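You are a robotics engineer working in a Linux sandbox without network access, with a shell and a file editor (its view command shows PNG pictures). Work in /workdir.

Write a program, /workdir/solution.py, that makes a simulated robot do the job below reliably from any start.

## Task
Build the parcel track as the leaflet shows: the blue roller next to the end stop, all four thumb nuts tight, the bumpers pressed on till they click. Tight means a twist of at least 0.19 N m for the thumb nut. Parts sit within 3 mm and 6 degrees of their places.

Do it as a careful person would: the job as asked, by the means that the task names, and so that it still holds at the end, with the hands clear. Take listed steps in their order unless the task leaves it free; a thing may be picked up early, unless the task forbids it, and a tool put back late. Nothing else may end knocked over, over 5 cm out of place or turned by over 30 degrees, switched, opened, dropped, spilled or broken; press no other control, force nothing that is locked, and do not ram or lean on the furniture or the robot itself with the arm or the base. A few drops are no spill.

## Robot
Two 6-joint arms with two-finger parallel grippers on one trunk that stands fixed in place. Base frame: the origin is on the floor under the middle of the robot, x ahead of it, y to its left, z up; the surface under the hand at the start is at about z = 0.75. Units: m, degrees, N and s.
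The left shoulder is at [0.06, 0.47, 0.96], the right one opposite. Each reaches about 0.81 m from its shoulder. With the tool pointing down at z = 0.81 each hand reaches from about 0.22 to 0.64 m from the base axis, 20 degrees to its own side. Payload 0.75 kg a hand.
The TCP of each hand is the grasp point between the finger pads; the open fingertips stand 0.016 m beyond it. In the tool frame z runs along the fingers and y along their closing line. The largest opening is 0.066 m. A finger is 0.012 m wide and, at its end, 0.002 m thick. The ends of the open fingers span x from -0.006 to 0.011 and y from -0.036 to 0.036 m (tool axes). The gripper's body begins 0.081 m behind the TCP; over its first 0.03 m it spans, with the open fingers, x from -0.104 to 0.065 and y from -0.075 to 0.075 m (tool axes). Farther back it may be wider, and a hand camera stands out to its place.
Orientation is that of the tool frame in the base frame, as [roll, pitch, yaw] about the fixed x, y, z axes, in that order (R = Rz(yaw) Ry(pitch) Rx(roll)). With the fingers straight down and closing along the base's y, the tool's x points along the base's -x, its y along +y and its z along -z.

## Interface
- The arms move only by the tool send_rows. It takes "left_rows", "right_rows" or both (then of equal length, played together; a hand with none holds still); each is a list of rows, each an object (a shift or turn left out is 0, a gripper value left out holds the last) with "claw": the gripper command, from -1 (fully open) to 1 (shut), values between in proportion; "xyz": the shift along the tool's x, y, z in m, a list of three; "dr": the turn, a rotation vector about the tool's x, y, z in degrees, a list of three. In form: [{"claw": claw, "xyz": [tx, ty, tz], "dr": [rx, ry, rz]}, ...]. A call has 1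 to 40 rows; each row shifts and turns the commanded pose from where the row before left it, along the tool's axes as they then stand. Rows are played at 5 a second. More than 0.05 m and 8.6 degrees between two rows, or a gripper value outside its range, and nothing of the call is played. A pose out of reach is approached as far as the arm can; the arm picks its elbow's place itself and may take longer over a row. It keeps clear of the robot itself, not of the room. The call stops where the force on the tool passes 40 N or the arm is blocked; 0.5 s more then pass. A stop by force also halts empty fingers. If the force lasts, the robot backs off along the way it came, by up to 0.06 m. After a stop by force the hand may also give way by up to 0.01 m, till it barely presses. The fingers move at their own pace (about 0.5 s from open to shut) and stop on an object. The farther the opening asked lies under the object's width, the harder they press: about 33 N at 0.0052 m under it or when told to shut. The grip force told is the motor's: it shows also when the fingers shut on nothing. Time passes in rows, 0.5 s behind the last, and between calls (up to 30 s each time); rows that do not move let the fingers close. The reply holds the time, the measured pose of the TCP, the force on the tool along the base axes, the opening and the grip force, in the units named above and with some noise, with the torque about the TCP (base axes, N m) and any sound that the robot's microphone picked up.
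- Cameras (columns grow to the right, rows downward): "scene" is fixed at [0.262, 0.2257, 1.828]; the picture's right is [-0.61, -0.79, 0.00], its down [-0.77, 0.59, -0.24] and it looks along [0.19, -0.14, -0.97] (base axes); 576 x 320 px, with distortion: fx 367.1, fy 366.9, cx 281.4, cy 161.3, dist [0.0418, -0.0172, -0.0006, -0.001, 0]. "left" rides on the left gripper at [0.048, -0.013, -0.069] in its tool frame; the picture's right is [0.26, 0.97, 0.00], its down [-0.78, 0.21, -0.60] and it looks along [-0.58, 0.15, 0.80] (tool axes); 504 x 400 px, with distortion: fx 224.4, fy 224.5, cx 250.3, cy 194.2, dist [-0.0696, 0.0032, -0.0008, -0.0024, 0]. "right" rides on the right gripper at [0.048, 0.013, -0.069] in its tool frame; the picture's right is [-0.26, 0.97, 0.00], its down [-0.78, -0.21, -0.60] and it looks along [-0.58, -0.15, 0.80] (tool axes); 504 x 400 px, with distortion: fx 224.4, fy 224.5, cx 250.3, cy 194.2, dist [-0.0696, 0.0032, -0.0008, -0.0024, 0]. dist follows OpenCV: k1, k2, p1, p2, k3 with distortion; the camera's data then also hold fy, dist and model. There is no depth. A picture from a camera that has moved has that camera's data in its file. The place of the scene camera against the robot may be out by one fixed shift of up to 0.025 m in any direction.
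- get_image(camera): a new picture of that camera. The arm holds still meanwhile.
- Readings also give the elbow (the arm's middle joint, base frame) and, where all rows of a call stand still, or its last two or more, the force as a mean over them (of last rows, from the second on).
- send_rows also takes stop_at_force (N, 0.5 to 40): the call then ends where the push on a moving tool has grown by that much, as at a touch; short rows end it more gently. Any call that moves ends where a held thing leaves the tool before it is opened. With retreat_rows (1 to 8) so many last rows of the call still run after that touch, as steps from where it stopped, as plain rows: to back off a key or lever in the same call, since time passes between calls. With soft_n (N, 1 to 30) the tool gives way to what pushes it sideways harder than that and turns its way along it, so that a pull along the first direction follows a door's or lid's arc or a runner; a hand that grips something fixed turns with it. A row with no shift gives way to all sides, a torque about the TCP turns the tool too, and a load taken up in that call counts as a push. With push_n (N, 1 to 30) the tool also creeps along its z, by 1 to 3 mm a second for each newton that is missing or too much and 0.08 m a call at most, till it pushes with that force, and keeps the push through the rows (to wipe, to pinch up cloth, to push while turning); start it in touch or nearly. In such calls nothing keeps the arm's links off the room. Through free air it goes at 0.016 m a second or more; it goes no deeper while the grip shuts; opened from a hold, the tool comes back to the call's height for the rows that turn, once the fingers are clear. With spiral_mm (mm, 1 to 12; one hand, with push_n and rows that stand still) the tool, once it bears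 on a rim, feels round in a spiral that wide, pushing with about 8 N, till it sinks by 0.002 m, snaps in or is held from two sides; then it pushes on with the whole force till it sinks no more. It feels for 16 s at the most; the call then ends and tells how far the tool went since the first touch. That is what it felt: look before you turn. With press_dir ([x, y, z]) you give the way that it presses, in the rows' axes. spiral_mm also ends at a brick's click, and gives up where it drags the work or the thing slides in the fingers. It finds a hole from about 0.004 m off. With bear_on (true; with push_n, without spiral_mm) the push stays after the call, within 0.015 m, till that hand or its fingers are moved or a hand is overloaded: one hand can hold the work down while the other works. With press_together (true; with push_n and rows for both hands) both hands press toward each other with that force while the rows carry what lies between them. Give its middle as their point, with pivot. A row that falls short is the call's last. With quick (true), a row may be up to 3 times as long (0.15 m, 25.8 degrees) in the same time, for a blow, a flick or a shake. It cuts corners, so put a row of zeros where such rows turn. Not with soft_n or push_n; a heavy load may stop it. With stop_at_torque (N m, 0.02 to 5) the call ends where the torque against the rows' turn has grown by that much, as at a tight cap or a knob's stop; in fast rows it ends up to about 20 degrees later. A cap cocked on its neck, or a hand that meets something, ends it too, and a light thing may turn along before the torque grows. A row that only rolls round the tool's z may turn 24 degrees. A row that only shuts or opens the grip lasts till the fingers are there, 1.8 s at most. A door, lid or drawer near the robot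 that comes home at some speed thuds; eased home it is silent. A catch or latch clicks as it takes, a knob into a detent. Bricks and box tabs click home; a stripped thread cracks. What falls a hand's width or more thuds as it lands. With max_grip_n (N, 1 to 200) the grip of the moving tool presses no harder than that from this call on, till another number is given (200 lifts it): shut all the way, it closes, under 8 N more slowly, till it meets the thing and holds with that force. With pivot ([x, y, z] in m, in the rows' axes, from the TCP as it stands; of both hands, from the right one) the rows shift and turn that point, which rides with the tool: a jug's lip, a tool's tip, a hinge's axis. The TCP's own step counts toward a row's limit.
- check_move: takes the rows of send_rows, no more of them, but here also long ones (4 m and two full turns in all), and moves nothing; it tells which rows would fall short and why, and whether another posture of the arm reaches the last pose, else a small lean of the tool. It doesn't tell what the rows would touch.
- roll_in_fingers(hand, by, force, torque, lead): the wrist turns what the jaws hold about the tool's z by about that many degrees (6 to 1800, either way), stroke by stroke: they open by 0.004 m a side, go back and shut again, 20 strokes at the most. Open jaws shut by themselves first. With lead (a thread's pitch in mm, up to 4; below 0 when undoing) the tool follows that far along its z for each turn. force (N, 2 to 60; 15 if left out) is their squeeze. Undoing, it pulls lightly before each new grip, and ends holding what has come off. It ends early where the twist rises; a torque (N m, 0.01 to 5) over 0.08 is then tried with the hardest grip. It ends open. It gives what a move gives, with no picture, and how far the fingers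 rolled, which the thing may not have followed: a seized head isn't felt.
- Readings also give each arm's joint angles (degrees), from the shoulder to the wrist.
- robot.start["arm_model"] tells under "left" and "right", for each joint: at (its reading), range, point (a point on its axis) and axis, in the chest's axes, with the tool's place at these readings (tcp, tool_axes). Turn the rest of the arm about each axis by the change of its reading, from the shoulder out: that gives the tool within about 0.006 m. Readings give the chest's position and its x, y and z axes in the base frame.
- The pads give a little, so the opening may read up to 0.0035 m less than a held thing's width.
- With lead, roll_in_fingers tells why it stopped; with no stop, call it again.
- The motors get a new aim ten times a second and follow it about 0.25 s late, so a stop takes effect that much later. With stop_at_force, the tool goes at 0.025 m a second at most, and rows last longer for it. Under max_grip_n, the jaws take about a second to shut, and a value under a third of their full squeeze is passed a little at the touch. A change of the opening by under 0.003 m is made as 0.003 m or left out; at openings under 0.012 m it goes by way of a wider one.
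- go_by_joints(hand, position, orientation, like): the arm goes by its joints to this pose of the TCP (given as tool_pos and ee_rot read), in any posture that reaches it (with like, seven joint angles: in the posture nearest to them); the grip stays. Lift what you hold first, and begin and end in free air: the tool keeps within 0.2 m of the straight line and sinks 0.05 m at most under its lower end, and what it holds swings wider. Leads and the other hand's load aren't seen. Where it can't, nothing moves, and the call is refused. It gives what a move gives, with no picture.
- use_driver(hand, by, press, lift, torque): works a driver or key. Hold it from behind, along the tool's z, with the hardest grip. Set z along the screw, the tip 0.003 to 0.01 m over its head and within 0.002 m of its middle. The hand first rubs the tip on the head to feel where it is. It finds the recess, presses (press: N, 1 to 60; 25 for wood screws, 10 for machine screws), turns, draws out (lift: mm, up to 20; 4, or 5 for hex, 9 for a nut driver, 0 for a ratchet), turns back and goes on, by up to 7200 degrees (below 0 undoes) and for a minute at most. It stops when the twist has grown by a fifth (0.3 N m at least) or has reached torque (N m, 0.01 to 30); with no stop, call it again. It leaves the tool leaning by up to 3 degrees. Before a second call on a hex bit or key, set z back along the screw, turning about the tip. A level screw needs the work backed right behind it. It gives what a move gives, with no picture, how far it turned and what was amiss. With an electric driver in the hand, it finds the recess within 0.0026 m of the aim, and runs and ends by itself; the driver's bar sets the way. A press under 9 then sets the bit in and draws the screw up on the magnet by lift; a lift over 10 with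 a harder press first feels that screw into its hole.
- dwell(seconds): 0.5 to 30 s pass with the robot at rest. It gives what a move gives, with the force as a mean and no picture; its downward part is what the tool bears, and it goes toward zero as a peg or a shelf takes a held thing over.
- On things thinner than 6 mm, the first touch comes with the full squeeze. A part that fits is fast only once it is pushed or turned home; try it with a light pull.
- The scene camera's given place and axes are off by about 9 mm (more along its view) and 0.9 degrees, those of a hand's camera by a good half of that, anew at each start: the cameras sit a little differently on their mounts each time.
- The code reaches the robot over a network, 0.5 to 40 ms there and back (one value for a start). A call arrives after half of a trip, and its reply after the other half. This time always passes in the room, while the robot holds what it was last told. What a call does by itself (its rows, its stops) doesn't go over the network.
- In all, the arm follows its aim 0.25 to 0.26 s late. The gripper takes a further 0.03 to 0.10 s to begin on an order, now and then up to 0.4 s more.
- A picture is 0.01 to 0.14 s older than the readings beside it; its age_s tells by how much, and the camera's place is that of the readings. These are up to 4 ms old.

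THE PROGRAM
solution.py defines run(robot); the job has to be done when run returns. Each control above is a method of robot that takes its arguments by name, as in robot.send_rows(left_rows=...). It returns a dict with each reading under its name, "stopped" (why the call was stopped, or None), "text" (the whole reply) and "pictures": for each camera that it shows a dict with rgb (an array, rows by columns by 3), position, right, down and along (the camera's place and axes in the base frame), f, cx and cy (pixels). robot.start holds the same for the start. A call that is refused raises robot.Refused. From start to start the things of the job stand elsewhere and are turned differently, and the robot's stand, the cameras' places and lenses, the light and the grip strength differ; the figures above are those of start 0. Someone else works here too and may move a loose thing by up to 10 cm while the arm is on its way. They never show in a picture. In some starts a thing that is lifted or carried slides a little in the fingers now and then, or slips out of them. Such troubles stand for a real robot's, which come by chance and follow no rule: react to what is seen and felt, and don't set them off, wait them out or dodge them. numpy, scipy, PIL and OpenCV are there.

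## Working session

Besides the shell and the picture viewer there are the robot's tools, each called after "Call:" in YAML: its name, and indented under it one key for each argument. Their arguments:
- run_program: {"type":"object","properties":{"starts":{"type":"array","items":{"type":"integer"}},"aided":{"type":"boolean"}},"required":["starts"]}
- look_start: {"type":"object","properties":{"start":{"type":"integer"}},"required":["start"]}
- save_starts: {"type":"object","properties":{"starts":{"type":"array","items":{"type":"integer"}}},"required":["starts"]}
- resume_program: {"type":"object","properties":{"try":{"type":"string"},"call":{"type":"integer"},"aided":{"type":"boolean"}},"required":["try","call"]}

Start 0 reads:
clock: 0.0
left_tool_pos: [0.3494, 0.2291, 1.0104]
left_ee_rot: [179.4, -0.6, 179.9]
left_contact_force: [-0.1, -0.1, -0.1]
left_torque: [0.0, -0.03, 0.01]
left_opening: 0.0661
left_gripper_force: 0.1
left_joint angles: [39.8, 4.5, 0.0, 94.0, -0.1, 82.3, 39.7]
left_elbow: [0.1239, 0.4171, 1.254]
right_tool_pos: [0.2873, -0.0251, 1.0391]
right_ee_rot: [-179.2, -0.4, -179.7]
right_contact_force: [0.6, -0.2, -0.1]
right_torque: [0.0, 0.05, 0.01]
right_opening: 0.0661
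right_gripper_force: 0.1
right_joint angles: [62.9, 31.6, 0.0, 48.0, 0.0, 101.4, 62.6]
right_elbow: [0.1551, -0.2848, 1.184]
chest position: [0.0001, 0.0, 0.96]
chest axes: [[1.0, 0.0, 0.0], [0.0, 1.0, 0.0], [0.0, 0.0, 1.0]]
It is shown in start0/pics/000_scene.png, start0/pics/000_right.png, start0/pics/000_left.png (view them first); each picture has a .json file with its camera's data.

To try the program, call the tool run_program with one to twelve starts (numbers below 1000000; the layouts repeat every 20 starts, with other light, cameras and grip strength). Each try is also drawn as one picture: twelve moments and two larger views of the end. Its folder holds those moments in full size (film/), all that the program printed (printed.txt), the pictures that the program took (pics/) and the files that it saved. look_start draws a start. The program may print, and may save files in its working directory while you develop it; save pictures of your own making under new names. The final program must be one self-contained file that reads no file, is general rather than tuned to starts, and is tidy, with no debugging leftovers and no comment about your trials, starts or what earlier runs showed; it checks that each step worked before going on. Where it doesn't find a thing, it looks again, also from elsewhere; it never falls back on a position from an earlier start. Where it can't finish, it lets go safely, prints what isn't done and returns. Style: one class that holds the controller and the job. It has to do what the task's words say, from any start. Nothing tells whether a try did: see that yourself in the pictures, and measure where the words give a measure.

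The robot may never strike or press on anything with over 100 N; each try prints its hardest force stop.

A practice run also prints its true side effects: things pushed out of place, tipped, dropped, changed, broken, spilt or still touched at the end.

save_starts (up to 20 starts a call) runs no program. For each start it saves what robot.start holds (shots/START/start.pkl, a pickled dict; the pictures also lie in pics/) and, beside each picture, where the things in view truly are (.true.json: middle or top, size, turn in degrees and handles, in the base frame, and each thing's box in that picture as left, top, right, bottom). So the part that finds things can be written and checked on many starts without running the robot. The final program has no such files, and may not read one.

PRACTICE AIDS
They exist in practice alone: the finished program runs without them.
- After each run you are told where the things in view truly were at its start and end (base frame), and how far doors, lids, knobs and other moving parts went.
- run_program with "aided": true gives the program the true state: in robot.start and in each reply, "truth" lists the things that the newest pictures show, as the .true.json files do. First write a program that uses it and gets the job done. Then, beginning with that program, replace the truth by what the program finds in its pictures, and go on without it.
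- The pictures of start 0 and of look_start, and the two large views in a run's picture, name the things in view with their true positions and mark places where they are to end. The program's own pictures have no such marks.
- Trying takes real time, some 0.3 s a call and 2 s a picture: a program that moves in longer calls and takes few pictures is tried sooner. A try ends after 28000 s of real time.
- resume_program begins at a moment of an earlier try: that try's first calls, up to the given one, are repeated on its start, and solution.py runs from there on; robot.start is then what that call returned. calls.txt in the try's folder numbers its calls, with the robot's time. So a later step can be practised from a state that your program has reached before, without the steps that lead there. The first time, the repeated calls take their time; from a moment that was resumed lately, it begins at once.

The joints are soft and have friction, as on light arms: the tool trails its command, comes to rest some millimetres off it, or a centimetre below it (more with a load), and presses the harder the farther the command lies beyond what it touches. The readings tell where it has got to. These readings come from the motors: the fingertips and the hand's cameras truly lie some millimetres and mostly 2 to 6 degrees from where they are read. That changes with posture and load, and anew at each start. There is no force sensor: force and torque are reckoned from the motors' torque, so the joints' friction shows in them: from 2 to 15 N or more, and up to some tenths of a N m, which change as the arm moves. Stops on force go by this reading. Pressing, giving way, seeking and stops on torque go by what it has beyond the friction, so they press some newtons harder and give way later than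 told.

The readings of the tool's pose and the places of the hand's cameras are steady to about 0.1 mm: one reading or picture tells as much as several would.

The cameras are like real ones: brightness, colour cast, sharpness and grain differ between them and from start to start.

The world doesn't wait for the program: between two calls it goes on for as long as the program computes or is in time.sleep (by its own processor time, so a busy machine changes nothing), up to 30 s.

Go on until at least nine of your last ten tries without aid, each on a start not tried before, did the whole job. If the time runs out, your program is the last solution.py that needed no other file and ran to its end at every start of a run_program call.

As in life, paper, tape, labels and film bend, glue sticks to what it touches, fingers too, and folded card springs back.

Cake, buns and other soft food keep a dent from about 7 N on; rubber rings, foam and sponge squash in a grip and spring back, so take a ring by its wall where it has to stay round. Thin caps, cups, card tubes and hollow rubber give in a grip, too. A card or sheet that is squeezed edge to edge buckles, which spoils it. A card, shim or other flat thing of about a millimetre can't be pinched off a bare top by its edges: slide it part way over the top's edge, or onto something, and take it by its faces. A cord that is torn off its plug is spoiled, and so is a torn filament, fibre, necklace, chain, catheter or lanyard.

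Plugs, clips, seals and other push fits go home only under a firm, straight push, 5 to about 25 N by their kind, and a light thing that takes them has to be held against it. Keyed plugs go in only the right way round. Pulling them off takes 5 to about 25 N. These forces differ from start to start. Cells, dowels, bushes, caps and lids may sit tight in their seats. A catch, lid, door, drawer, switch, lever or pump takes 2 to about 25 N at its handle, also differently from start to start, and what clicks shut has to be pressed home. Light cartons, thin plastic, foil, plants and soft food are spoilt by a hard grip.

```bash
cd /workdir; ls -laR . | head -50; cat start0/pics/*.json | head -150; nproc; free -g
```

```text
.:
total 16
drwxr-xr-x  4 agent agent 4096 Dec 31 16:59 .
drwxr-xr-x 22 root  root  4096 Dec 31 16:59 ..
drwxr-xr-x  2 agent agent 4096 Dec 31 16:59 pics
drwxr-xr-x  3 agent agent 4096 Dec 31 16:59 start0

./pics:
total 8
drwxr-xr-x 2 agent agent 4096 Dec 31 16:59 .
drwxr-xr-x 4 agent agent 4096 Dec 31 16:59 ..

./start0:
total 12
drwxr-xr-x 3 agent agent 4096 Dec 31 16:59 .
drwxr-xr-x 4 agent agent 4096 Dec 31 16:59 ..
drwxr-xr-x 2 agent agent 4096 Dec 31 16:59 pics

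./start0/pics:
total 932
drwxr-xr-x 2 agent agent   4096 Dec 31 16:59 .
drwxr-xr-x 3 agent agent   4096 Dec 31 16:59 ..
-rw-r--r-- 1 agent agent    277 Jan  1  1970 000_left.json
-rw-r--r-- 1 agent agent 300234 Jan  1  1970 000_left.png
-rw-r--r-- 1 agent agent    279 Jan  1  1970 000_right.json
-rw-r--r-- 1 agent agent 318567 Jan  1  1970 000_right.png
-rw-r--r-- 1 agent agent    276 Jan  1  1970 000_scene.json
-rw-r--r-- 1 agent agent 310978 Jan  1  1970 000_scene.png
{"position": [0.3033, 0.2161, 1.0795], "right": [-0.2531, 0.9673, 0.0134], "down": [0.7818, 0.1963, 0.5918], "along": [0.5699, 0.1603, -0.806], "f": 224.4, "cx": 250.3, "cy": 194.2, "fy": 224.5, "dist": [-0.0696, 0.0032, -0.0008, -0.0024, 0], "model": "radial", "age_s": 0.034}{"position": [0.24, -0.0112, 1.1102], "right": [0.2522, 0.9675, -0.0147], "down": [0.7803, -0.1944, 0.5944], "along": [0.5723, -0.1614, -0.8041], "f": 224.4, "cx": 250.3, "cy": 194.2, "fy": 224.5, "dist": [-0.0696, 0.0032, -0.0008, -0.0024, 0], "model": "radial", "age_s": 0.048}{"position": [0.262, 0.2257, 1.828], "right": [-0.6089, -0.7932, 0.0], "down": [-0.7705, 0.5915, -0.2375], "along": [0.1884, -0.1446, -0.9714], "f": 367.1, "cx": 281.4, "cy": 161.3, "fy": 366.9, "dist": [0.0418, -0.0172, -0.0006, -0.001, 0], "model": "radial", "age_s": 0.041}2
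               total        used        free      shared  buff/cache   available
Mem:               3           0           3           0           0           3
Swap:              0           0           0
```

View /workdir/start0/pics/000_scene.png

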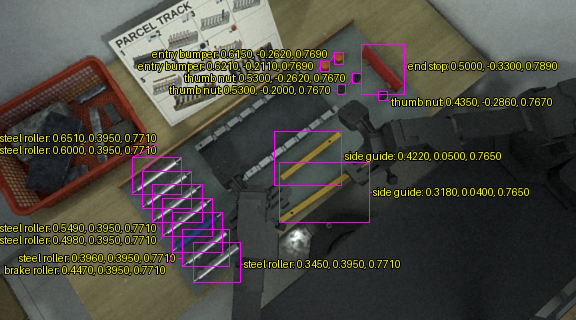

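View /workdir/start0/pics/000_right.png

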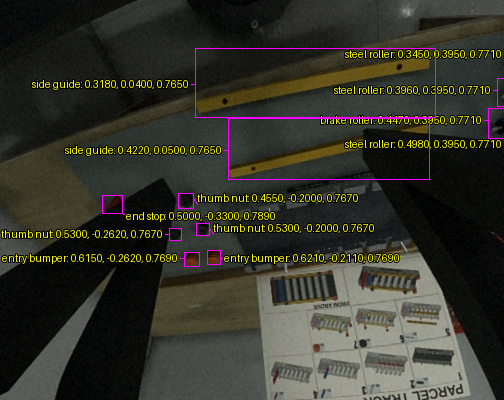

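View /workdir/start0/pics/000_left.png

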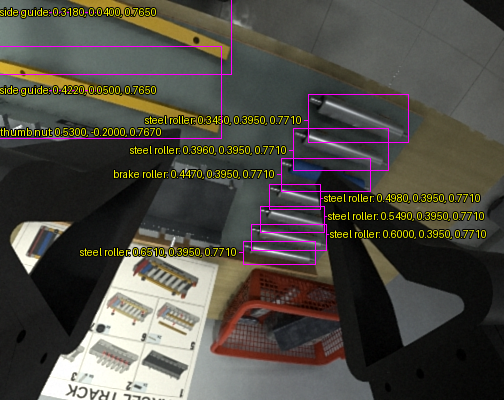

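Call:
save_starts:
  starts: [0,1,2,3,4,5,6,7,8,9,10,11,12,13,14,15,16,17,18,19]

```text
shots/0: start.pkl, pics/000_scene.true.json, pics/000_right.true.json, pics/000_left.true.json
shots/1: start.pkl, pics/000_scene.true.json, pics/000_right.true.json, pics/000_left.true.json
shots/2: start.pkl, pics/000_scene.true.json, pics/000_right.true.json, pics/000_left.true.json
shots/3: start.pkl, pics/000_scene.true.json, pics/000_right.true.json, pics/000_left.true.json
shots/4: start.pkl, pics/000_scene.true.json, pics/000_right.true.json, pics/000_left.true.json
shots/5: start.pkl, pics/000_scene.true.json, pics/000_right.true.json, pics/000_left.true.json
shots/6: start.pkl, pics/000_scene.true.json, pics/000_right.true.json, pics/000_left.true.json
shots/7: start.pkl, pics/000_scene.true.json, pics/000_right.true.json, pics/000_left.true.json
shots/8: start.pkl, pics/000_scene.true.json, pics/000_right.true.json, pics/000_left.true.json
shots/9: start.pkl, pics/000_scene.true.json, pics/000_right.true.json, pics/000_left.true.json
shots/10: start.pkl, pics/000_scene.true.json, pics/000_right.true.json, pics/000_left.true.json
shots/11: start.pkl, pics/000_scene.true.json, pics/000_right.true.json, pics/000_left.true.json
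shots/12: start.pkl, pics/000_scene.true.json, pics/000_right.true.json, pics/000_left.true.json
shots/13: start.pkl, pics/000_scene.true.json, pics/000_right.true.json, pics/000_left.true.json
shots/14: start.pkl, pics/000_scene.true.json, pics/000_right.true.json, pics/000_left.true.json
shots/15: start.pkl, pics/000_scene.true.json, pics/000_right.true.json, pics/000_left.true.json
shots/16: start.pkl, pics/000_scene.true.json, pics/000_right.true.json, pics/000_left.true.json
shots/17: start.pkl, pics/000_scene.true.json, pics/000_right.true.json, pics/000_left.true.json
shots/18: start.pkl, pics/000_scene.true.json, pics/000_right.true.json, pics/000_left.true.json
shots/19: start.pkl, pics/000_scene.true.json, pics/000_right.true.json, pics/000_left.true.json
```

Call:
look_start:
  start: 1

```text
clock: 0.0
left_tool_pos: [0.2662, 0.1121, 1.0859]
left_ee_rot: [179.3, -0.5, 179.8]
left_contact_force: [0.4, 0.2, -0.4]
left_torque: [-0.08, 0.0, 0.01]
left_opening: 0.066
left_gripper_force: 0.1
left_joint angles: [60.0, 11.7, 0.0, 69.9, 0.1, 99.3, 59.8]
left_elbow: [0.12, 0.3671, 1.2421]
right_tool_pos: [0.3069, -0.1748, 1.0623]
right_ee_rot: [-179.5, -0.6, -179.8]
right_contact_force: [0.3, -0.1, -0.5]
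right_torque: [0.01, 0.02, -0.01]
right_opening: 0.066
right_gripper_force: 0.0
right_joint angles: [50.0, 5.4, 0.0, 82.9, 0.1, 92.5, 49.8]
right_elbow: [0.116, -0.403, 1.2529]
chest position: [-0.0, -0.0, 0.96]
chest axes: [[1.0, -0.0002, 0.0], [0.0002, 1.0, 0.0], [0.0, 0.0, 1.0]]
pictures: runs/002_start1/pics/000_scene.png, runs/002_start1/pics/000_right.png, runs/002_start1/pics/000_left.png
```

```bash
cd /workdir; cat shots/0/pics/000_scene.true.json; echo; python3 -c "
import pickle
d=pickle.load(open('shots/0/start.pkl','rb'))
for k,v in d.items():
    if k=='pictures':
        for c,p in v.items(): print(c,{a:(b.shape if hasattr(b,'shape') else b) for a,b in p.items()})
    else: print(k,':',v)
"; ls shots/0/pics; python3 -V; pip list 2>/dev/null
```

```text
{"time_s": 0.0, "things": [{"name": "steel roller", "centre": [0.549, 0.395, 0.771], "size": [0.026, 0.026, 0.166], "yaw": 0.0, "tilt": 90, "foot_top_z": [0.758, 0.783], "box": [152, 184, 202, 222]}, {"name": "steel roller", "centre": [0.345, 0.395, 0.771], "size": [0.026, 0.026, 0.166], "yaw": 0.0, "tilt": 90, "foot_top_z": [0.758, 0.783], "box": [193, 242, 240, 282]}, {"name": "steel roller", "centre": [0.6, 0.395, 0.771], "size": [0.026, 0.026, 0.166], "yaw": 0.0, "tilt": 90, "foot_top_z": [0.758, 0.783], "box": [142, 171, 191, 208]}, {"name": "steel roller", "centre": [0.396, 0.395, 0.771], "size": [0.026, 0.026, 0.166], "yaw": 0.0, "tilt": 90, "foot_top_z": [0.758, 0.783], "box": [182, 229, 229, 266]}, {"name": "steel roller", "centre": [0.651, 0.395, 0.771], "size": [0.026, 0.026, 0.166], "yaw": 0.0, "tilt": 90, "foot_top_z": [0.758, 0.783], "box": [132, 157, 181, 194]}, {"name": "steel roller", "centre": [0.498, 0.395, 0.771], "size": [0.026, 0.026, 0.166], "yaw": 0.0, "tilt": 90, "foot_top_z": [0.758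, 0.783], "box": [162, 198, 212, 236]}, {"name": "brake roller", "centre": [0.447, 0.395, 0.771], "size": [0.026, 0.026, 0.166], "yaw": 0.0, "tilt": 90, "foot_top_z": [0.758, 0.783], "box": [172, 212, 222, 252]}, {"name": "end stop", "centre": [0.5, -0.33, 0.789], "size": [0.006, 0.166, 0.062], "yaw": -90.0, "tilt": 0, "foot_top_z": [0.758, 0.82], "box": [361, 44, 404, 94]}, {"name": "side guide", "centre": [0.422, 0.05, 0.765], "size": [0.31, 0.015, 0.014], "yaw": -90.0, "tilt": 0, "foot_top_z": [0.758, 0.772], "box": [274, 131, 341, 185]}, {"name": "side guide", "centre": [0.318, 0.04, 0.765], "size": [0.31, 0.015, 0.014], "yaw": -93.0, "tilt": 0, "foot_top_z": [0.758, 0.772], "box": [279, 162, 369, 222]}, {"name": "entry bumper", "centre": [0.621, -0.211, 0.769], "size": [0.028, 0.027, 0.022], "yaw": -15.0, "tilt": 0, "foot_top_z": [0.758, 0.78], "box": [320, 61, 329, 71]}, {"name": "thumb nut", "centre": [0.53, -0.2, 0.767], "size": [0.026, 0.026, 0.018], "yaw": -90.0, "tilt": 0, "foot_top_z": [0.758, 0.776], "box": [337, 84, 345, 94]}, {"name": "thumb nut", "centre": [0.53, -0.262, 0.767], "size": [0.026, 0.026, 0.018], "yaw": -90.0, "tilt": 0, "foot_top_z": [0.758, 0.776], "box": [352, 73, 361, 83]}, {"name": "entry bumper", "centre": [0.615, -0.262, 0.769], "size": [0.028, 0.027, 0.022], "yaw": -90.0, "tilt": 0, "foot_top_z": [0.758, 0.78], "box": [334, 52, 343, 64]}, {"name": "thumb nut", "centre": [0.455, -0.2, 0.767], "size": [0.026, 0.026, 0.018], "yaw": -90.0, "tilt": 0, "foot_top_z": [0.758, 0.776]}, {"name": "thumb nut", "centre": [0.435, -0.286, 0.767], "size": [0.026, 0.026, 0.018], "yaw": 40.0, "tilt": 0, "foot_top_z": [0.758, 0.776], "box": [378, 91, 387, 100]}]}
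stopped : None
text : clock: 0.0
left_tool_pos: [0.3494, 0.2291, 1.0104]
left_ee_rot: [179.4, -0.6, 179.9]
left_contact_force: [-0.1, -0.1, -0.1]
left_torque: [0.0, -0.03, 0.01]
left_opening: 0.0661
left_gripper_force: 0.1
left_joint angles: [39.8, 4.5, 0.0, 94.0, -0.1, 82.3, 39.7]
left_elbow: [0.1239, 0.4171, 1.254]
right_tool_pos: [0.2873, -0.0251, 1.0391]
right_ee_rot: [-179.2, -0.4, -179.7]
right_contact_force: [0.6, -0.2, -0.1]
right_torque: [0.0, 0.05, 0.01]
right_opening: 0.0661
right_gripper_force: 0.1
right_joint angles: [62.9, 31.6, 0.0, 48.0, 0.0, 101.4, 62.6]
right_elbow: [0.1551, -0.2848, 1.184]
chest position: [0.0001, 0.0, 0.96]
chest axes: [[1.0, 0.0, 0.0], [0.0, 1.0, 0.0], [0.0, 0.0, 1.0]]
clock : 0.0
left_tool_pos : [0.3494, 0.2291, 1.0104]
left_ee_rot : [179.4, -0.6, 179.9]
left_contact_force : [-0.1, -0.1, -0.1]
left_torque : [0.0, -0.03, 0.01]
left_opening : 0.0661
left_gripper_force : 0.1
left_joint angles : [39.8, 4.5, 0.0, 94.0, -0.1, 82.3, 39.7]
left_elbow : [0.1239, 0.4171, 1.254]
right_tool_pos : [0.2873, -0.0251, 1.0391]
right_ee_rot : [-179.2, -0.4, -179.7]
right_contact_force : [0.6, -0.2, -0.1]
right_torque : [0.0, 0.05, 0.01]
right_opening : 0.0661
right_gripper_force : 0.1
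right_joint angles : [62.9, 31.6, 0.0, 48.0, 0.0, 101.4, 62.6]
right_elbow : [0.1551, -0.2848, 1.184]
chest position : [0.0001, 0.0, 0.96]
chest axes : [[1.0, 0.0, 0.0], [0.0, 1.0, 0.0], [0.0, 0.0, 1.0]]
scene {'position': (3,), 'right': (3,), 'down': (3,), 'along': (3,), 'f': 367.1, 'cx': 281.4, 'cy': 161.3, 'fy': 366.9, 'dist': (5,), 'model': 'radial', 'age_s': 0.041, 'rgb': (320, 576, 3)}
right {'position': (3,), 'right': (3,), 'down': (3,), 'along': (3,), 'f': 224.4, 'cx': 250.3, 'cy': 194.2, 'fy': 224.5, 'dist': (5,), 'model': 'radial', 'age_s': 0.048, 'rgb': (400, 504, 3)}
left {'position': (3,), 'right': (3,), 'down': (3,), 'along': (3,), 'f': 224.4, 'cx': 250.3, 'cy': 194.2, 'fy': 224.5, 'dist': (5,), 'model': 'radial', 'age_s': 0.034, 'rgb': (400, 504, 3)}
arm_model : {'left': {'at': [39.78, 4.47, 0.01, 94.04, -0.07, 82.35, 39.66], 'range': [[-175.0, 175.0], [-104.0, 70.0], [0.0, 0.0], [2.0, 178.0], [-175.0, 175.0], [-105.0, 126.0], [-175.0, 175.0]], 'point': [[0.06, 0.47, -0.048], [0.06, 0.47, 0.0], [0.06, 0.47, 0.0], [0.1236, 0.417, 0.2944], [0.2756, 0.2905, 0.2648], [0.3516, 0.2272, 0.25], [0.3505, 0.2283, 0.1453]], 'axis': [[0.0, 0.0, -1.0], [0.6399, 0.7685, 0.0], [0.0, 0.0, 0.0], [0.6399, 0.7685, 0.0], [-0.76, 0.6328, 0.148], [0.64, 0.7684, 0.0013], [0.0107, -0.0106, 0.9999]], 'slides': [False, False, False, False, False, False, False], 'tcp': [0.3495, 0.2293, 0.0503], 'tool_axes': [[-0.9999, 0.0015, 0.01], [0.0016, 0.9999, 0.0106], [-0.0099, 0.0106, -0.9999]]}, 'right': {'at': [62.93, 31.55, 0.0, 48.0, 0.03, 101.38, 62.58], 'range': [[-175.0, 175.0], [-104.0, 70.0], [0.0, 0.0], [2.0, 178.0], [-175.0, 175.0], [-105.0, 126.0], [-175.0, 175.0]], 'point': [[0.06, -0.47, -0.0481], [0.06, -0.47, 0.0], [0.06, -0.47, 0.0], [0.1545, -0.285, 0.2245], [0.2441, -0.1099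, 0.2607], [0.2888, -0.0223, 0.2789], [0.288, -0.0238, 0.1741]], 'axis': [[0.0, 0.0, 1.0], [-0.8904, 0.4551, 0.0], [0.0, 0.0, 0.0], [-0.8904, 0.4551, 0.0], [0.4476, 0.8757, 0.1813], [-0.8905, 0.455, 0.0004], [-0.0078, -0.0143, -0.9999]], 'slides': [False, False, False, False, False, False, False], 'tcp': [0.2873, -0.0252, 0.0792], 'tool_axes': [[-1.0, -0.0053, 0.0071], [-0.0054, 0.9999, -0.0143], [-0.007, -0.0143, -0.9999]]}}
000_left.json
000_left.png
000_left.true.json
000_right.json
000_right.png
000_right.true.json
000_scene.json
000_scene.png
000_scene.true.json
Python 3.13.15
```

View /workdir/runs/002_start1/pics/000_scene.png

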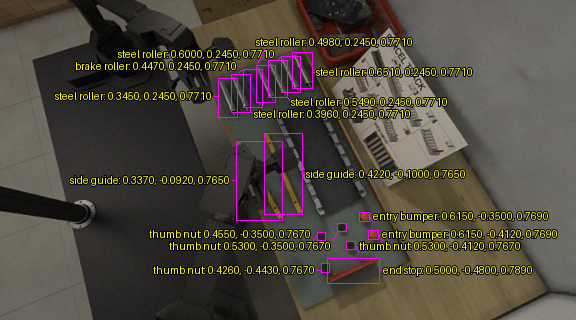

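```bash
cd /workdir; mkdir -p v; python3 -c "
import pickle,cv2,numpy as np
for s in range(20):
    d=pickle.load(open(f'shots/{s}/start.pkl','rb'))
    for c,p in d['pictures'].items():
        cv2.imwrite(f'v/s{s}_{c}.png',cv2.resize(p['rgb'][:,:,::-1],None,fx=3,fy=3,interpolation=cv2.INTER_CUBIC))
ims=[pickle.load(open(f'shots/{s}/start.pkl','rb'))['pictures']['scene']['rgb'][:,:,::-1] for s in range(20)]
cv2.imwrite('v/all0.png',np.vstack([np.hstack(ims[i*3:i*3+3]) for i in range(3)]))
cv2.imwrite('v/all1.png',np.vstack([np.hstack((ims+ims)[9+i*3:9+i*3+3]) for i in range(4)]))
"
python3 - <<'E'
import json,glob
for s in range(20):
    T={}
    for c in ('scene','left','right'):
        for t in json.load(open(f'/workdir/shots/{s}/pics/000_{c}.true.json'))['things']:
            T[(t['name'],tuple(t['centre']))]=t['yaw']
    print(s)
    for n in sorted(set(k[0] for k in T)):
        print('   ',n,[(k[1][:2],T[k]) for k in sorted(T) if k[0]==n], set(k[1][2] for k in T if k[0]==n))
E
```

```text
0
    brake roller [((0.447, 0.395), 0.0)] {0.771}
    end stop [((0.5, -0.33), -90.0)] {0.789}
    entry bumper [((0.615, -0.262), -90.0), ((0.621, -0.211), -15.0)] {0.769}
    side guide [((0.318, 0.04), -93.0), ((0.422, 0.05), -90.0)] {0.765}
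    steel roller [((0.345, 0.395), 0.0), ((0.396, 0.395), 0.0), ((0.498, 0.395), 0.0), ((0.549, 0.395), 0.0), ((0.6, 0.395), 0.0), ((0.651, 0.395), 0.0)] {0.771}
    thumb nut [((0.435, -0.286), 40.0), ((0.455, -0.2), -90.0), ((0.53, -0.262), -90.0), ((0.53, -0.2), -90.0)] {0.767}
1
    brake roller [((0.447, 0.245), 0.0)] {0.771}
    end stop [((0.5, -0.48), -90.0)] {0.789}
    entry bumper [((0.615, -0.412), -90.0), ((0.615, -0.35), -90.0)] {0.769}
    side guide [((0.337, -0.092), 97.0), ((0.422, -0.1), -90.0)] {0.765}
    steel roller [((0.345, 0.245), 0.0), ((0.396, 0.245), 0.0), ((0.498, 0.245), 0.0), ((0.549, 0.245), 0.0), ((0.6, 0.245), 0.0), ((0.651, 0.245), 0.0)] {0.771}
    thumb nut [((0.426, -0.443), 25.0), ((0.455, -0.35), -90.0), ((0.53, -0.412), -90.0), ((0.53, -0.35), -90.0)] {0.767}
2
    brake roller [((0.497, 0.295), 0.0)] {0.771}
    end stop [((0.55, -0.43), -90.0)] {0.789}
    entry bumper [((0.665, -0.362), -90.0), ((0.665, -0.3), -90.0)] {0.769}
    side guide [((0.416, -0.03), -90.0), ((0.472, -0.05), -90.0)] {0.765}
    steel roller [((0.395, 0.295), 0.0), ((0.446, 0.295), 0.0), ((0.548, 0.295), 0.0), ((0.599, 0.295), 0.0), ((0.65, 0.295), 0.0), ((0.701, 0.295), 0.0)] {0.771}
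    thumb nut [((0.489, -0.384), -19.0), ((0.505, -0.3), -90.0), ((0.58, -0.362), -90.0), ((0.58, -0.3), -90.0)] {0.767}
3
    brake roller [((0.447, 0.245), 0.0)] {0.771}
    end stop [((0.5, -0.48), -90.0)] {0.789}
    entry bumper [((0.615, -0.35), -90.0), ((0.622, -0.461), 98.0)] {0.769}
    side guide [((0.366, -0.08), -90.0), ((0.422, -0.1), -90.0)] {0.765}
    steel roller [((0.345, 0.245), 0.0), ((0.396, 0.245), 0.0), ((0.498, 0.245), 0.0), ((0.549, 0.245), 0.0), ((0.6, 0.245), 0.0), ((0.651, 0.245), 0.0)] {0.771}
    thumb nut [((0.424, -0.431), -93.0), ((0.455, -0.35), -90.0), ((0.53, -0.412), -90.0), ((0.53, -0.35), -90.0)] {0.767}
4
    brake roller [((0.397, 0.345), 0.0)] {0.771}
    end stop [((0.45, -0.38), -90.0)] {0.789}
    entry bumper [((0.562, -0.3), 101.0), ((0.565, -0.25), -90.0)] {0.769}
    side guide [((0.316, 0.02), -90.0), ((0.372, 0.0), -90.0)] {0.765}
    steel roller [((0.295, 0.345), 0.0), ((0.346, 0.345), 0.0), ((0.448, 0.345), 0.0), ((0.499, 0.345), 0.0), ((0.55, 0.345), 0.0), ((0.601, 0.345), 0.0)] {0.771}
    thumb nut [((0.335, -0.327), -102.0), ((0.405, -0.25), -90.0), ((0.48, -0.312), -90.0), ((0.48, -0.25), -90.0)] {0.767}
5
    brake roller [((0.497, 0.345), 0.0)] {0.771}
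    end stop [((0.55, -0.38), -90.0)] {0.789}
    entry bumper [((0.665, -0.312), -90.0), ((0.665, -0.25), -90.0)] {0.769}
    side guide [((0.416, 0.02), -90.0), ((0.472, 0.0), -90.0)] {0.765}
    steel roller [((0.395, 0.345), 0.0), ((0.446, 0.345), 0.0), ((0.548, 0.345), 0.0), ((0.599, 0.345), 0.0), ((0.65, 0.345), 0.0), ((0.701, 0.345), 0.0)] {0.771}
    thumb nut [((0.452, -0.327), -167.0), ((0.505, -0.25), -90.0), ((0.58, -0.312), -90.0), ((0.58, -0.25), -90.0)] {0.767}
6
    brake roller [((0.397, 0.395), 0.0)] {0.771}
    end stop [((0.45, -0.33), -90.0)] {0.789}
    entry bumper [((0.565, -0.262), -90.0), ((0.565, -0.2), -90.0)] {0.769}
    side guide [((0.316, 0.07), -90.0), ((0.372, 0.05), -90.0)] {0.765}
    steel roller [((0.295, 0.395), 0.0), ((0.346, 0.395), 0.0), ((0.448, 0.395), 0.0), ((0.499, 0.395), 0.0), ((0.55, 0.395), 0.0), ((0.601, 0.395), 0.0)] {0.771}
    thumb nut [((0.315, -0.275), -66.0), ((0.405, -0.2), -90.0), ((0.48, -0.262), -90.0), ((0.48, -0.2), -90.0)] {0.767}
7
    brake roller [((0.347, 0.295), 0.0)] {0.771}
    end stop [((0.4, -0.43), -90.0)] {0.789}
    entry bumper [((0.515, -0.362), -90.0), ((0.515, -0.3), -90.0)] {0.769}
    side guide [((0.234, -0.07), -83.0), ((0.322, -0.05), -90.0)] {0.765}
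    steel roller [((0.245, 0.295), 0.0), ((0.296, 0.295), 0.0), ((0.398, 0.295), 0.0), ((0.449, 0.295), 0.0), ((0.5, 0.295), 0.0), ((0.551, 0.295), 0.0)] {0.771}
    thumb nut [((0.321, -0.382), 34.0), ((0.355, -0.3), -90.0), ((0.43, -0.3), -90.0), ((0.432, -0.385), 170.0)] {0.767}
8
    brake roller [((0.397, 0.295), 0.0)] {0.771}
    end stop [((0.45, -0.43), -90.0)] {0.789}
    entry bumper [((0.565, -0.362), -90.0), ((0.565, -0.3), -90.0)] {0.769}
    side guide [((0.314, 0.014), -88.0), ((0.372, -0.05), -90.0)] {0.765}
    steel roller [((0.295, 0.295), 0.0), ((0.346, 0.295), 0.0), ((0.448, 0.295), 0.0), ((0.499, 0.295), 0.0), ((0.55, 0.295), 0.0), ((0.601, 0.295), 0.0)] {0.771}
    thumb nut [((0.405, -0.362), -90.0), ((0.405, -0.3), -90.0), ((0.48, -0.3), -90.0), ((0.484, -0.389), 141.0)] {0.767}
9
    brake roller [((0.397, 0.345), 0.0)] {0.771}
    end stop [((0.45, -0.38), -90.0)] {0.789}
    entry bumper [((0.557, -0.319), -178.0), ((0.565, -0.25), -90.0)] {0.769}
    side guide [((0.316, 0.02), -90.0), ((0.372, 0.0), -90.0)] {0.765}
    steel roller [((0.295, 0.345), 0.0), ((0.346, 0.345), 0.0), ((0.448, 0.345), 0.0), ((0.499, 0.345), 0.0), ((0.55, 0.345), 0.0), ((0.601, 0.345), 0.0)] {0.771}
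    thumb nut [((0.319, -0.36), 166.0), ((0.405, -0.25), -90.0), ((0.48, -0.312), -90.0), ((0.48, -0.25), -90.0)] {0.767}
10
    brake roller [((0.347, 0.395), 0.0)] {0.771}
    end stop [((0.4, -0.33), -90.0)] {0.789}
    entry bumper [((0.515, -0.2), -90.0), ((0.518, -0.31), 176.0)] {0.769}
    side guide [((0.247, 0.03), -88.0), ((0.322, 0.05), -90.0)] {0.765}
    steel roller [((0.245, 0.395), 0.0), ((0.296, 0.395), 0.0), ((0.398, 0.395), 0.0), ((0.449, 0.395), 0.0), ((0.5, 0.395), 0.0), ((0.551, 0.395), 0.0)] {0.771}
    thumb nut [((0.272, -0.288), 25.0), ((0.355, -0.2), -90.0), ((0.43, -0.262), -90.0), ((0.43, -0.2), -90.0)] {0.767}
11
    brake roller [((0.497, 0.295), 0.0)] {0.771}
    end stop [((0.55, -0.43), -90.0)] {0.789}
    entry bumper [((0.665, -0.362), -90.0), ((0.665, -0.3), -90.0)] {0.769}
    side guide [((0.388, -0.034), -98.0), ((0.472, -0.05), -90.0)] {0.765}
    steel roller [((0.395, 0.295), 0.0), ((0.446, 0.295), 0.0), ((0.548, 0.295), 0.0), ((0.599, 0.295), 0.0), ((0.65, 0.295), 0.0), ((0.701, 0.295), 0.0)] {0.771}
    thumb nut [((0.401, -0.332), -12.0), ((0.505, -0.3), -90.0), ((0.58, -0.362), -90.0), ((0.58, -0.3), -90.0)] {0.767}
12
    brake roller [((0.347, 0.295), 0.0)] {0.771}
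    end stop [((0.4, -0.43), -90.0)] {0.789}
    entry bumper [((0.515, -0.362), -90.0), ((0.515, -0.3), -90.0)] {0.769}
    side guide [((0.236, -0.093), -84.0), ((0.322, -0.05), -90.0)] {0.765}
    steel roller [((0.245, 0.295), 0.0), ((0.296, 0.295), 0.0), ((0.398, 0.295), 0.0), ((0.449, 0.295), 0.0), ((0.5, 0.295), 0.0), ((0.551, 0.295), 0.0)] {0.771}
    thumb nut [((0.269, -0.405), 175.0), ((0.355, -0.3), -90.0), ((0.43, -0.3), -90.0), ((0.433, -0.371), 6.0)] {0.767}
13
    brake roller [((0.497, 0.395), 0.0)] {0.771}
    end stop [((0.55, -0.33), -90.0)] {0.789}
    entry bumper [((0.665, -0.262), -90.0), ((0.665, -0.2), -90.0)] {0.769}
    side guide [((0.388, 0.122), 96.0), ((0.472, 0.05), -90.0)] {0.765}
    steel roller [((0.395, 0.395), 0.0), ((0.446, 0.395), 0.0), ((0.548, 0.395), 0.0), ((0.599, 0.395), 0.0), ((0.65, 0.395), 0.0), ((0.701, 0.395), 0.0)] {0.771}
    thumb nut [((0.412, -0.281), 45.0), ((0.505, -0.2), -90.0), ((0.58, -0.262), -90.0), ((0.58, -0.2), -90.0)] {0.767}
14
    brake roller [((0.397, 0.395), 0.0)] {0.771}
    end stop [((0.45, -0.33), -90.0)] {0.789}
    entry bumper [((0.565, -0.262), -90.0), ((0.565, -0.2), -90.0)] {0.769}
    side guide [((0.316, 0.07), -90.0), ((0.372, 0.05), -90.0)] {0.765}
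    steel roller [((0.295, 0.395), 0.0), ((0.346, 0.395), 0.0), ((0.448, 0.395), 0.0), ((0.499, 0.395), 0.0), ((0.55, 0.395), 0.0), ((0.601, 0.395), 0.0)] {0.771}
    thumb nut [((0.306, -0.274), -23.0), ((0.405, -0.2), -90.0), ((0.477, -0.28), 77.0), ((0.48, -0.2), -90.0)] {0.767}
15
    brake roller [((0.497, 0.395), 0.0)] {0.771}
    end stop [((0.55, -0.33), -90.0)] {0.789}
    entry bumper [((0.665, -0.262), -90.0), ((0.665, -0.2), -90.0)] {0.769}
    side guide [((0.388, -0.057), 96.0), ((0.472, 0.05), -90.0)] {0.765}
    steel roller [((0.395, 0.395), 0.0), ((0.446, 0.395), 0.0), ((0.548, 0.395), 0.0), ((0.599, 0.395), 0.0), ((0.65, 0.395), 0.0), ((0.701, 0.395), 0.0)] {0.771}
    thumb nut [((0.47, -0.277), -32.0), ((0.505, -0.2), -90.0), ((0.58, -0.262), -90.0), ((0.58, -0.2), -90.0)] {0.767}
16
    brake roller [((0.447, 0.395), 0.0)] {0.771}
    end stop [((0.5, -0.33), -90.0)] {0.789}
    entry bumper [((0.615, -0.262), -90.0), ((0.615, -0.2), -90.0)] {0.769}
    side guide [((0.366, 0.07), -90.0), ((0.422, 0.05), -90.0)] {0.765}
    steel roller [((0.345, 0.395), 0.0), ((0.396, 0.395), 0.0), ((0.498, 0.395), 0.0), ((0.549, 0.395), 0.0), ((0.6, 0.395), 0.0), ((0.651, 0.395), 0.0)] {0.771}
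    thumb nut [((0.455, -0.262), -90.0), ((0.455, -0.2), -90.0), ((0.53, -0.262), -90.0), ((0.53, -0.2), -90.0)] {0.767}
17
    brake roller [((0.397, 0.395), 0.0)] {0.771}
    end stop [((0.45, -0.33), -90.0)] {0.789}
    entry bumper [((0.565, -0.262), -90.0), ((0.565, -0.2), -90.0)] {0.769}
    side guide [((0.316, 0.07), -90.0), ((0.372, 0.05), -90.0)] {0.765}
    steel roller [((0.295, 0.395), 0.0), ((0.346, 0.395), 0.0), ((0.448, 0.395), 0.0), ((0.499, 0.395), 0.0), ((0.55, 0.395), 0.0), ((0.601, 0.395), 0.0)] {0.771}
    thumb nut [((0.394, -0.288), 155.0), ((0.405, -0.2), -90.0), ((0.48, -0.262), -90.0), ((0.48, -0.2), -90.0)] {0.767}
18
    brake roller [((0.397, 0.395), 0.0)] {0.771}
    end stop [((0.45, -0.33), -90.0)] {0.789}
    entry bumper [((0.565, -0.262), -90.0), ((0.565, -0.2), -90.0)] {0.769}
    side guide [((0.298, 0.106), -76.0), ((0.372, 0.05), -90.0)] {0.765}
    steel roller [((0.295, 0.395), 0.0), ((0.346, 0.395), 0.0), ((0.448, 0.395), 0.0), ((0.499, 0.395), 0.0), ((0.55, 0.395), 0.0), ((0.601, 0.395), 0.0)] {0.771}
    thumb nut [((0.319, -0.281), -106.0), ((0.405, -0.2), -90.0), ((0.48, -0.2), -90.0), ((0.483, -0.274), -113.0)] {0.767}
19
    brake roller [((0.397, 0.395), 0.0)] {0.771}
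    end stop [((0.45, -0.33), -90.0)] {0.789}
    entry bumper [((0.565, -0.2), -90.0), ((0.568, -0.293), 108.0)] {0.769}
    side guide [((0.316, 0.07), -90.0), ((0.372, 0.05), -90.0)] {0.765}
    steel roller [((0.295, 0.395), 0.0), ((0.346, 0.395), 0.0), ((0.448, 0.395), 0.0), ((0.499, 0.395), 0.0), ((0.55, 0.395), 0.0), ((0.601, 0.395), 0.0)] {0.771}
    thumb nut [((0.387, -0.291), 146.0), ((0.405, -0.2), -90.0), ((0.48, -0.262), -90.0), ((0.48, -0.2), -90.0)] {0.767}
```

View /workdir/v/s0_scene.png

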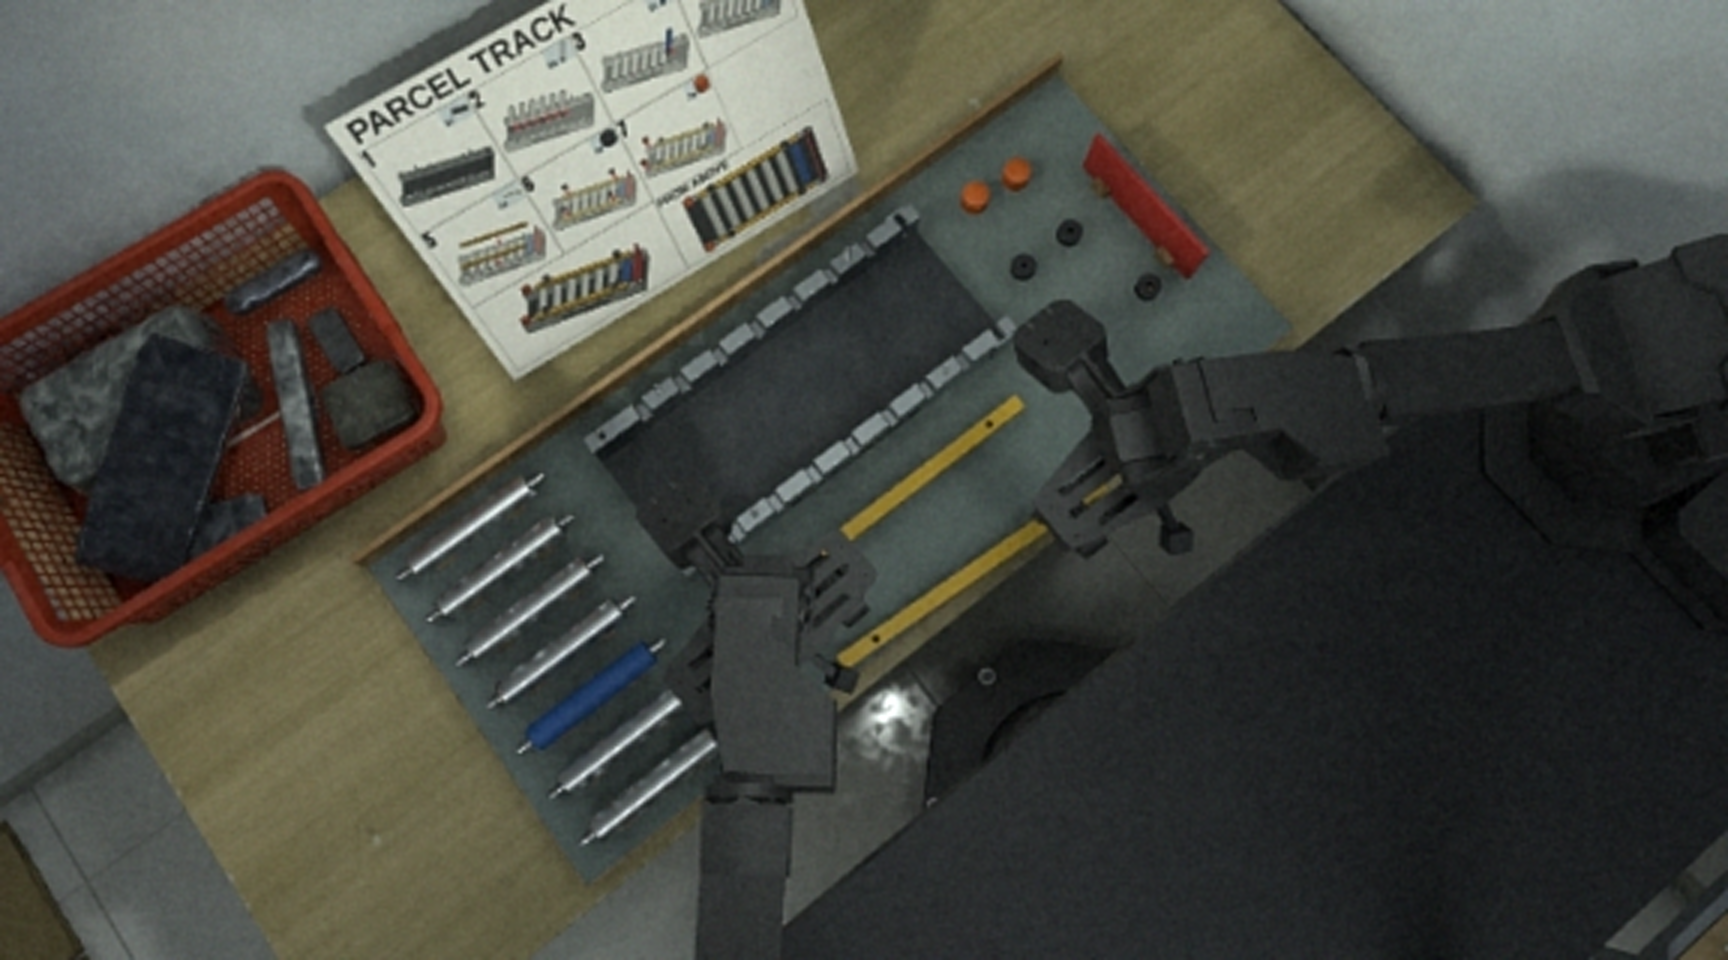

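View /workdir/v/all0.png

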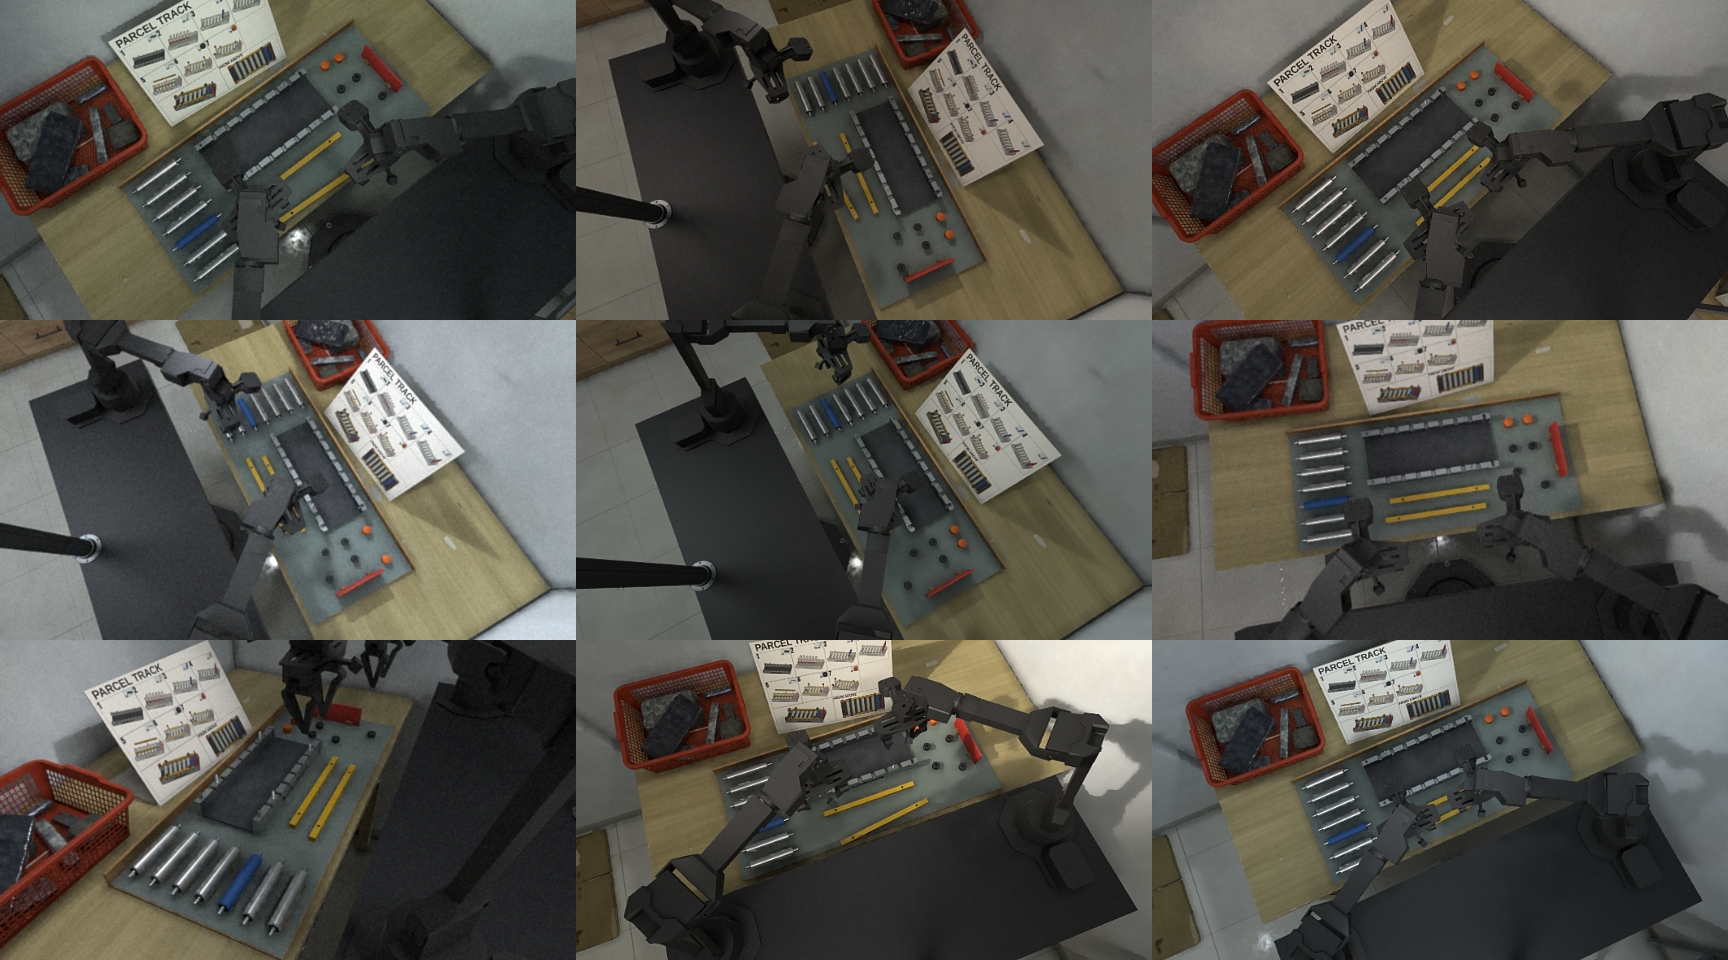

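```bash
cd /workdir; cat > lib0.py <<'E'
import numpy as np, cv2, pickle, time
from scipy.spatial.transform import Rotation as Rot
def Rof(e): return Rot.from_euler('xyz',e,degrees=True).as_matrix()
def eul(R): return Rot.from_matrix(R).as_euler('xyz',degrees=True)
DOWN=np.diag([-1.,1,-1])
def Rz(a): return Rot.from_euler('z',a,degrees=True).as_matrix()
def Ry(a): return Rot.from_euler('y',a,degrees=True).as_matrix()
def Rx(a): return Rot.from_euler('x',a,degrees=True).as_matrix()
class B:
    def __init__(s,robot):
        s.r=robot; s.last=robot.start; s.n=0
        s.cmd={h:(np.array(robot.start[h+'_tool_pos']),Rof(robot.start[h+'_ee_rot'])) for h in('left','right')}
    def pose(s,h): return np.array(s.last[h+'_tool_pos']),Rof(s.last[h+'_ee_rot'])
    def rows(s,h,p,R,step=0.03,ang=7,claw=None):
        p0,R0=s.cmd[h]; p=np.array(p,float)
        rv=Rot.from_matrix(R0.T@R).as_rotvec()
        n=int(max(1,np.ceil(np.linalg.norm(p-p0)/step),np.ceil(np.degrees(np.linalg.norm(rv))/ang)))
        out=[];Rc=R0
        for i in range(n):
            row={'xyz':(Rc.T@(p-p0)/n).tolist(),'dr':np.degrees(rv/n).tolist()}
            if claw is not None: row['claw']=claw
            out.append(row); Rc=Rc@Rot.from_rotvec(rv/n).as_matrix()
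        return out
    def move(s,h,p,R=None,step=0.03,ang=7,claw=None,**kw):
        if R is None: R=s.cmd[h][1]
        rows=s.rows(h,p,R,step,ang,claw)
        for i in range(0,len(rows),40):
            s.last=s.r.send_rows(**{h+'_rows':rows[i:i+40]},**kw)
        s.cmd[h]=(np.array(p,float),R)
        s.rep(h)
        return s.last
    def rep(s,h):
        q,Rm=s.pose(h);p,R=s.cmd[h]
        print(h,'t',s.last['clock'],'cmd',np.round(p,4),'err mm',np.round((q-p)*1e3,1),'rot err',np.round(np.degrees(Rot.from_matrix(Rm@R.T).as_rotvec()),1),'F',s.last[h+'_contact_force'],'op',s.last[h+'_opening'],s.last['stopped'],list(s.last['pictures']))
    def pic(s,cam,name):
        d=s.r.get_image(camera=cam); s.last=d
        pickle.dump(d,open(f'{name}.pkl','wb'))
        cv2.imwrite(f'{name}.png',d['pictures'][cam]['rgb'][:,:,::-1])
        return d
E
cat > mk.sh <<'E'
#!/bin/bash
cat lib0.py $1 > solution.py
E
chmod +x mk.sh
cat > e1.py <<'E'
def run(robot):
    import os
    print(os.getcwd(), [m for m in dir(robot) if not m.startswith('_')])
    print(robot.start.get('truth'))
    b=B(robot)
    b.move('right',[0.3,-0.35,1.05],DOWN)
    print(b.last['text'])
    b.move('left',[0.3,0.40,1.05],DOWN)
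    b.pic('scene','scene')
    for i,(y,z,x) in enumerate([(0.16,1.0,0.62),(0.05,1.0,0.62),(0.16,0.9,0.62),(0.05,0.9,0.62)]):
        b.move('left',[x,y,z],Ry(-25)@DOWN)
        b.pic('left',f'leaf{i}')
    b.move('left',[0.45,0.25,0.95],DOWN)
    b.move('left',[0.3,0.40,1.05],DOWN)
    for i,(y,z,x) in enumerate([(-0.06,1.0,0.62),(-0.06,0.9,0.62)]):
        b.move('right',[x,y,z],Ry(-25)@DOWN)
        b.pic('right',f'leafr{i}')
    for i,(x,y,z) in enumerate([(0.5,-0.08,0.87),(0.42,-0.08,0.85),(0.5,-0.23,0.84),(0.45,-0.28,0.86)]):
        b.move('right',[x,y,z],DOWN)
        b.pic('right',f'r{i}')
    print(b.last['text'])
    print(b.last.get('truth'))
E
./mk.sh e1.py
```

```text
(no output)
```

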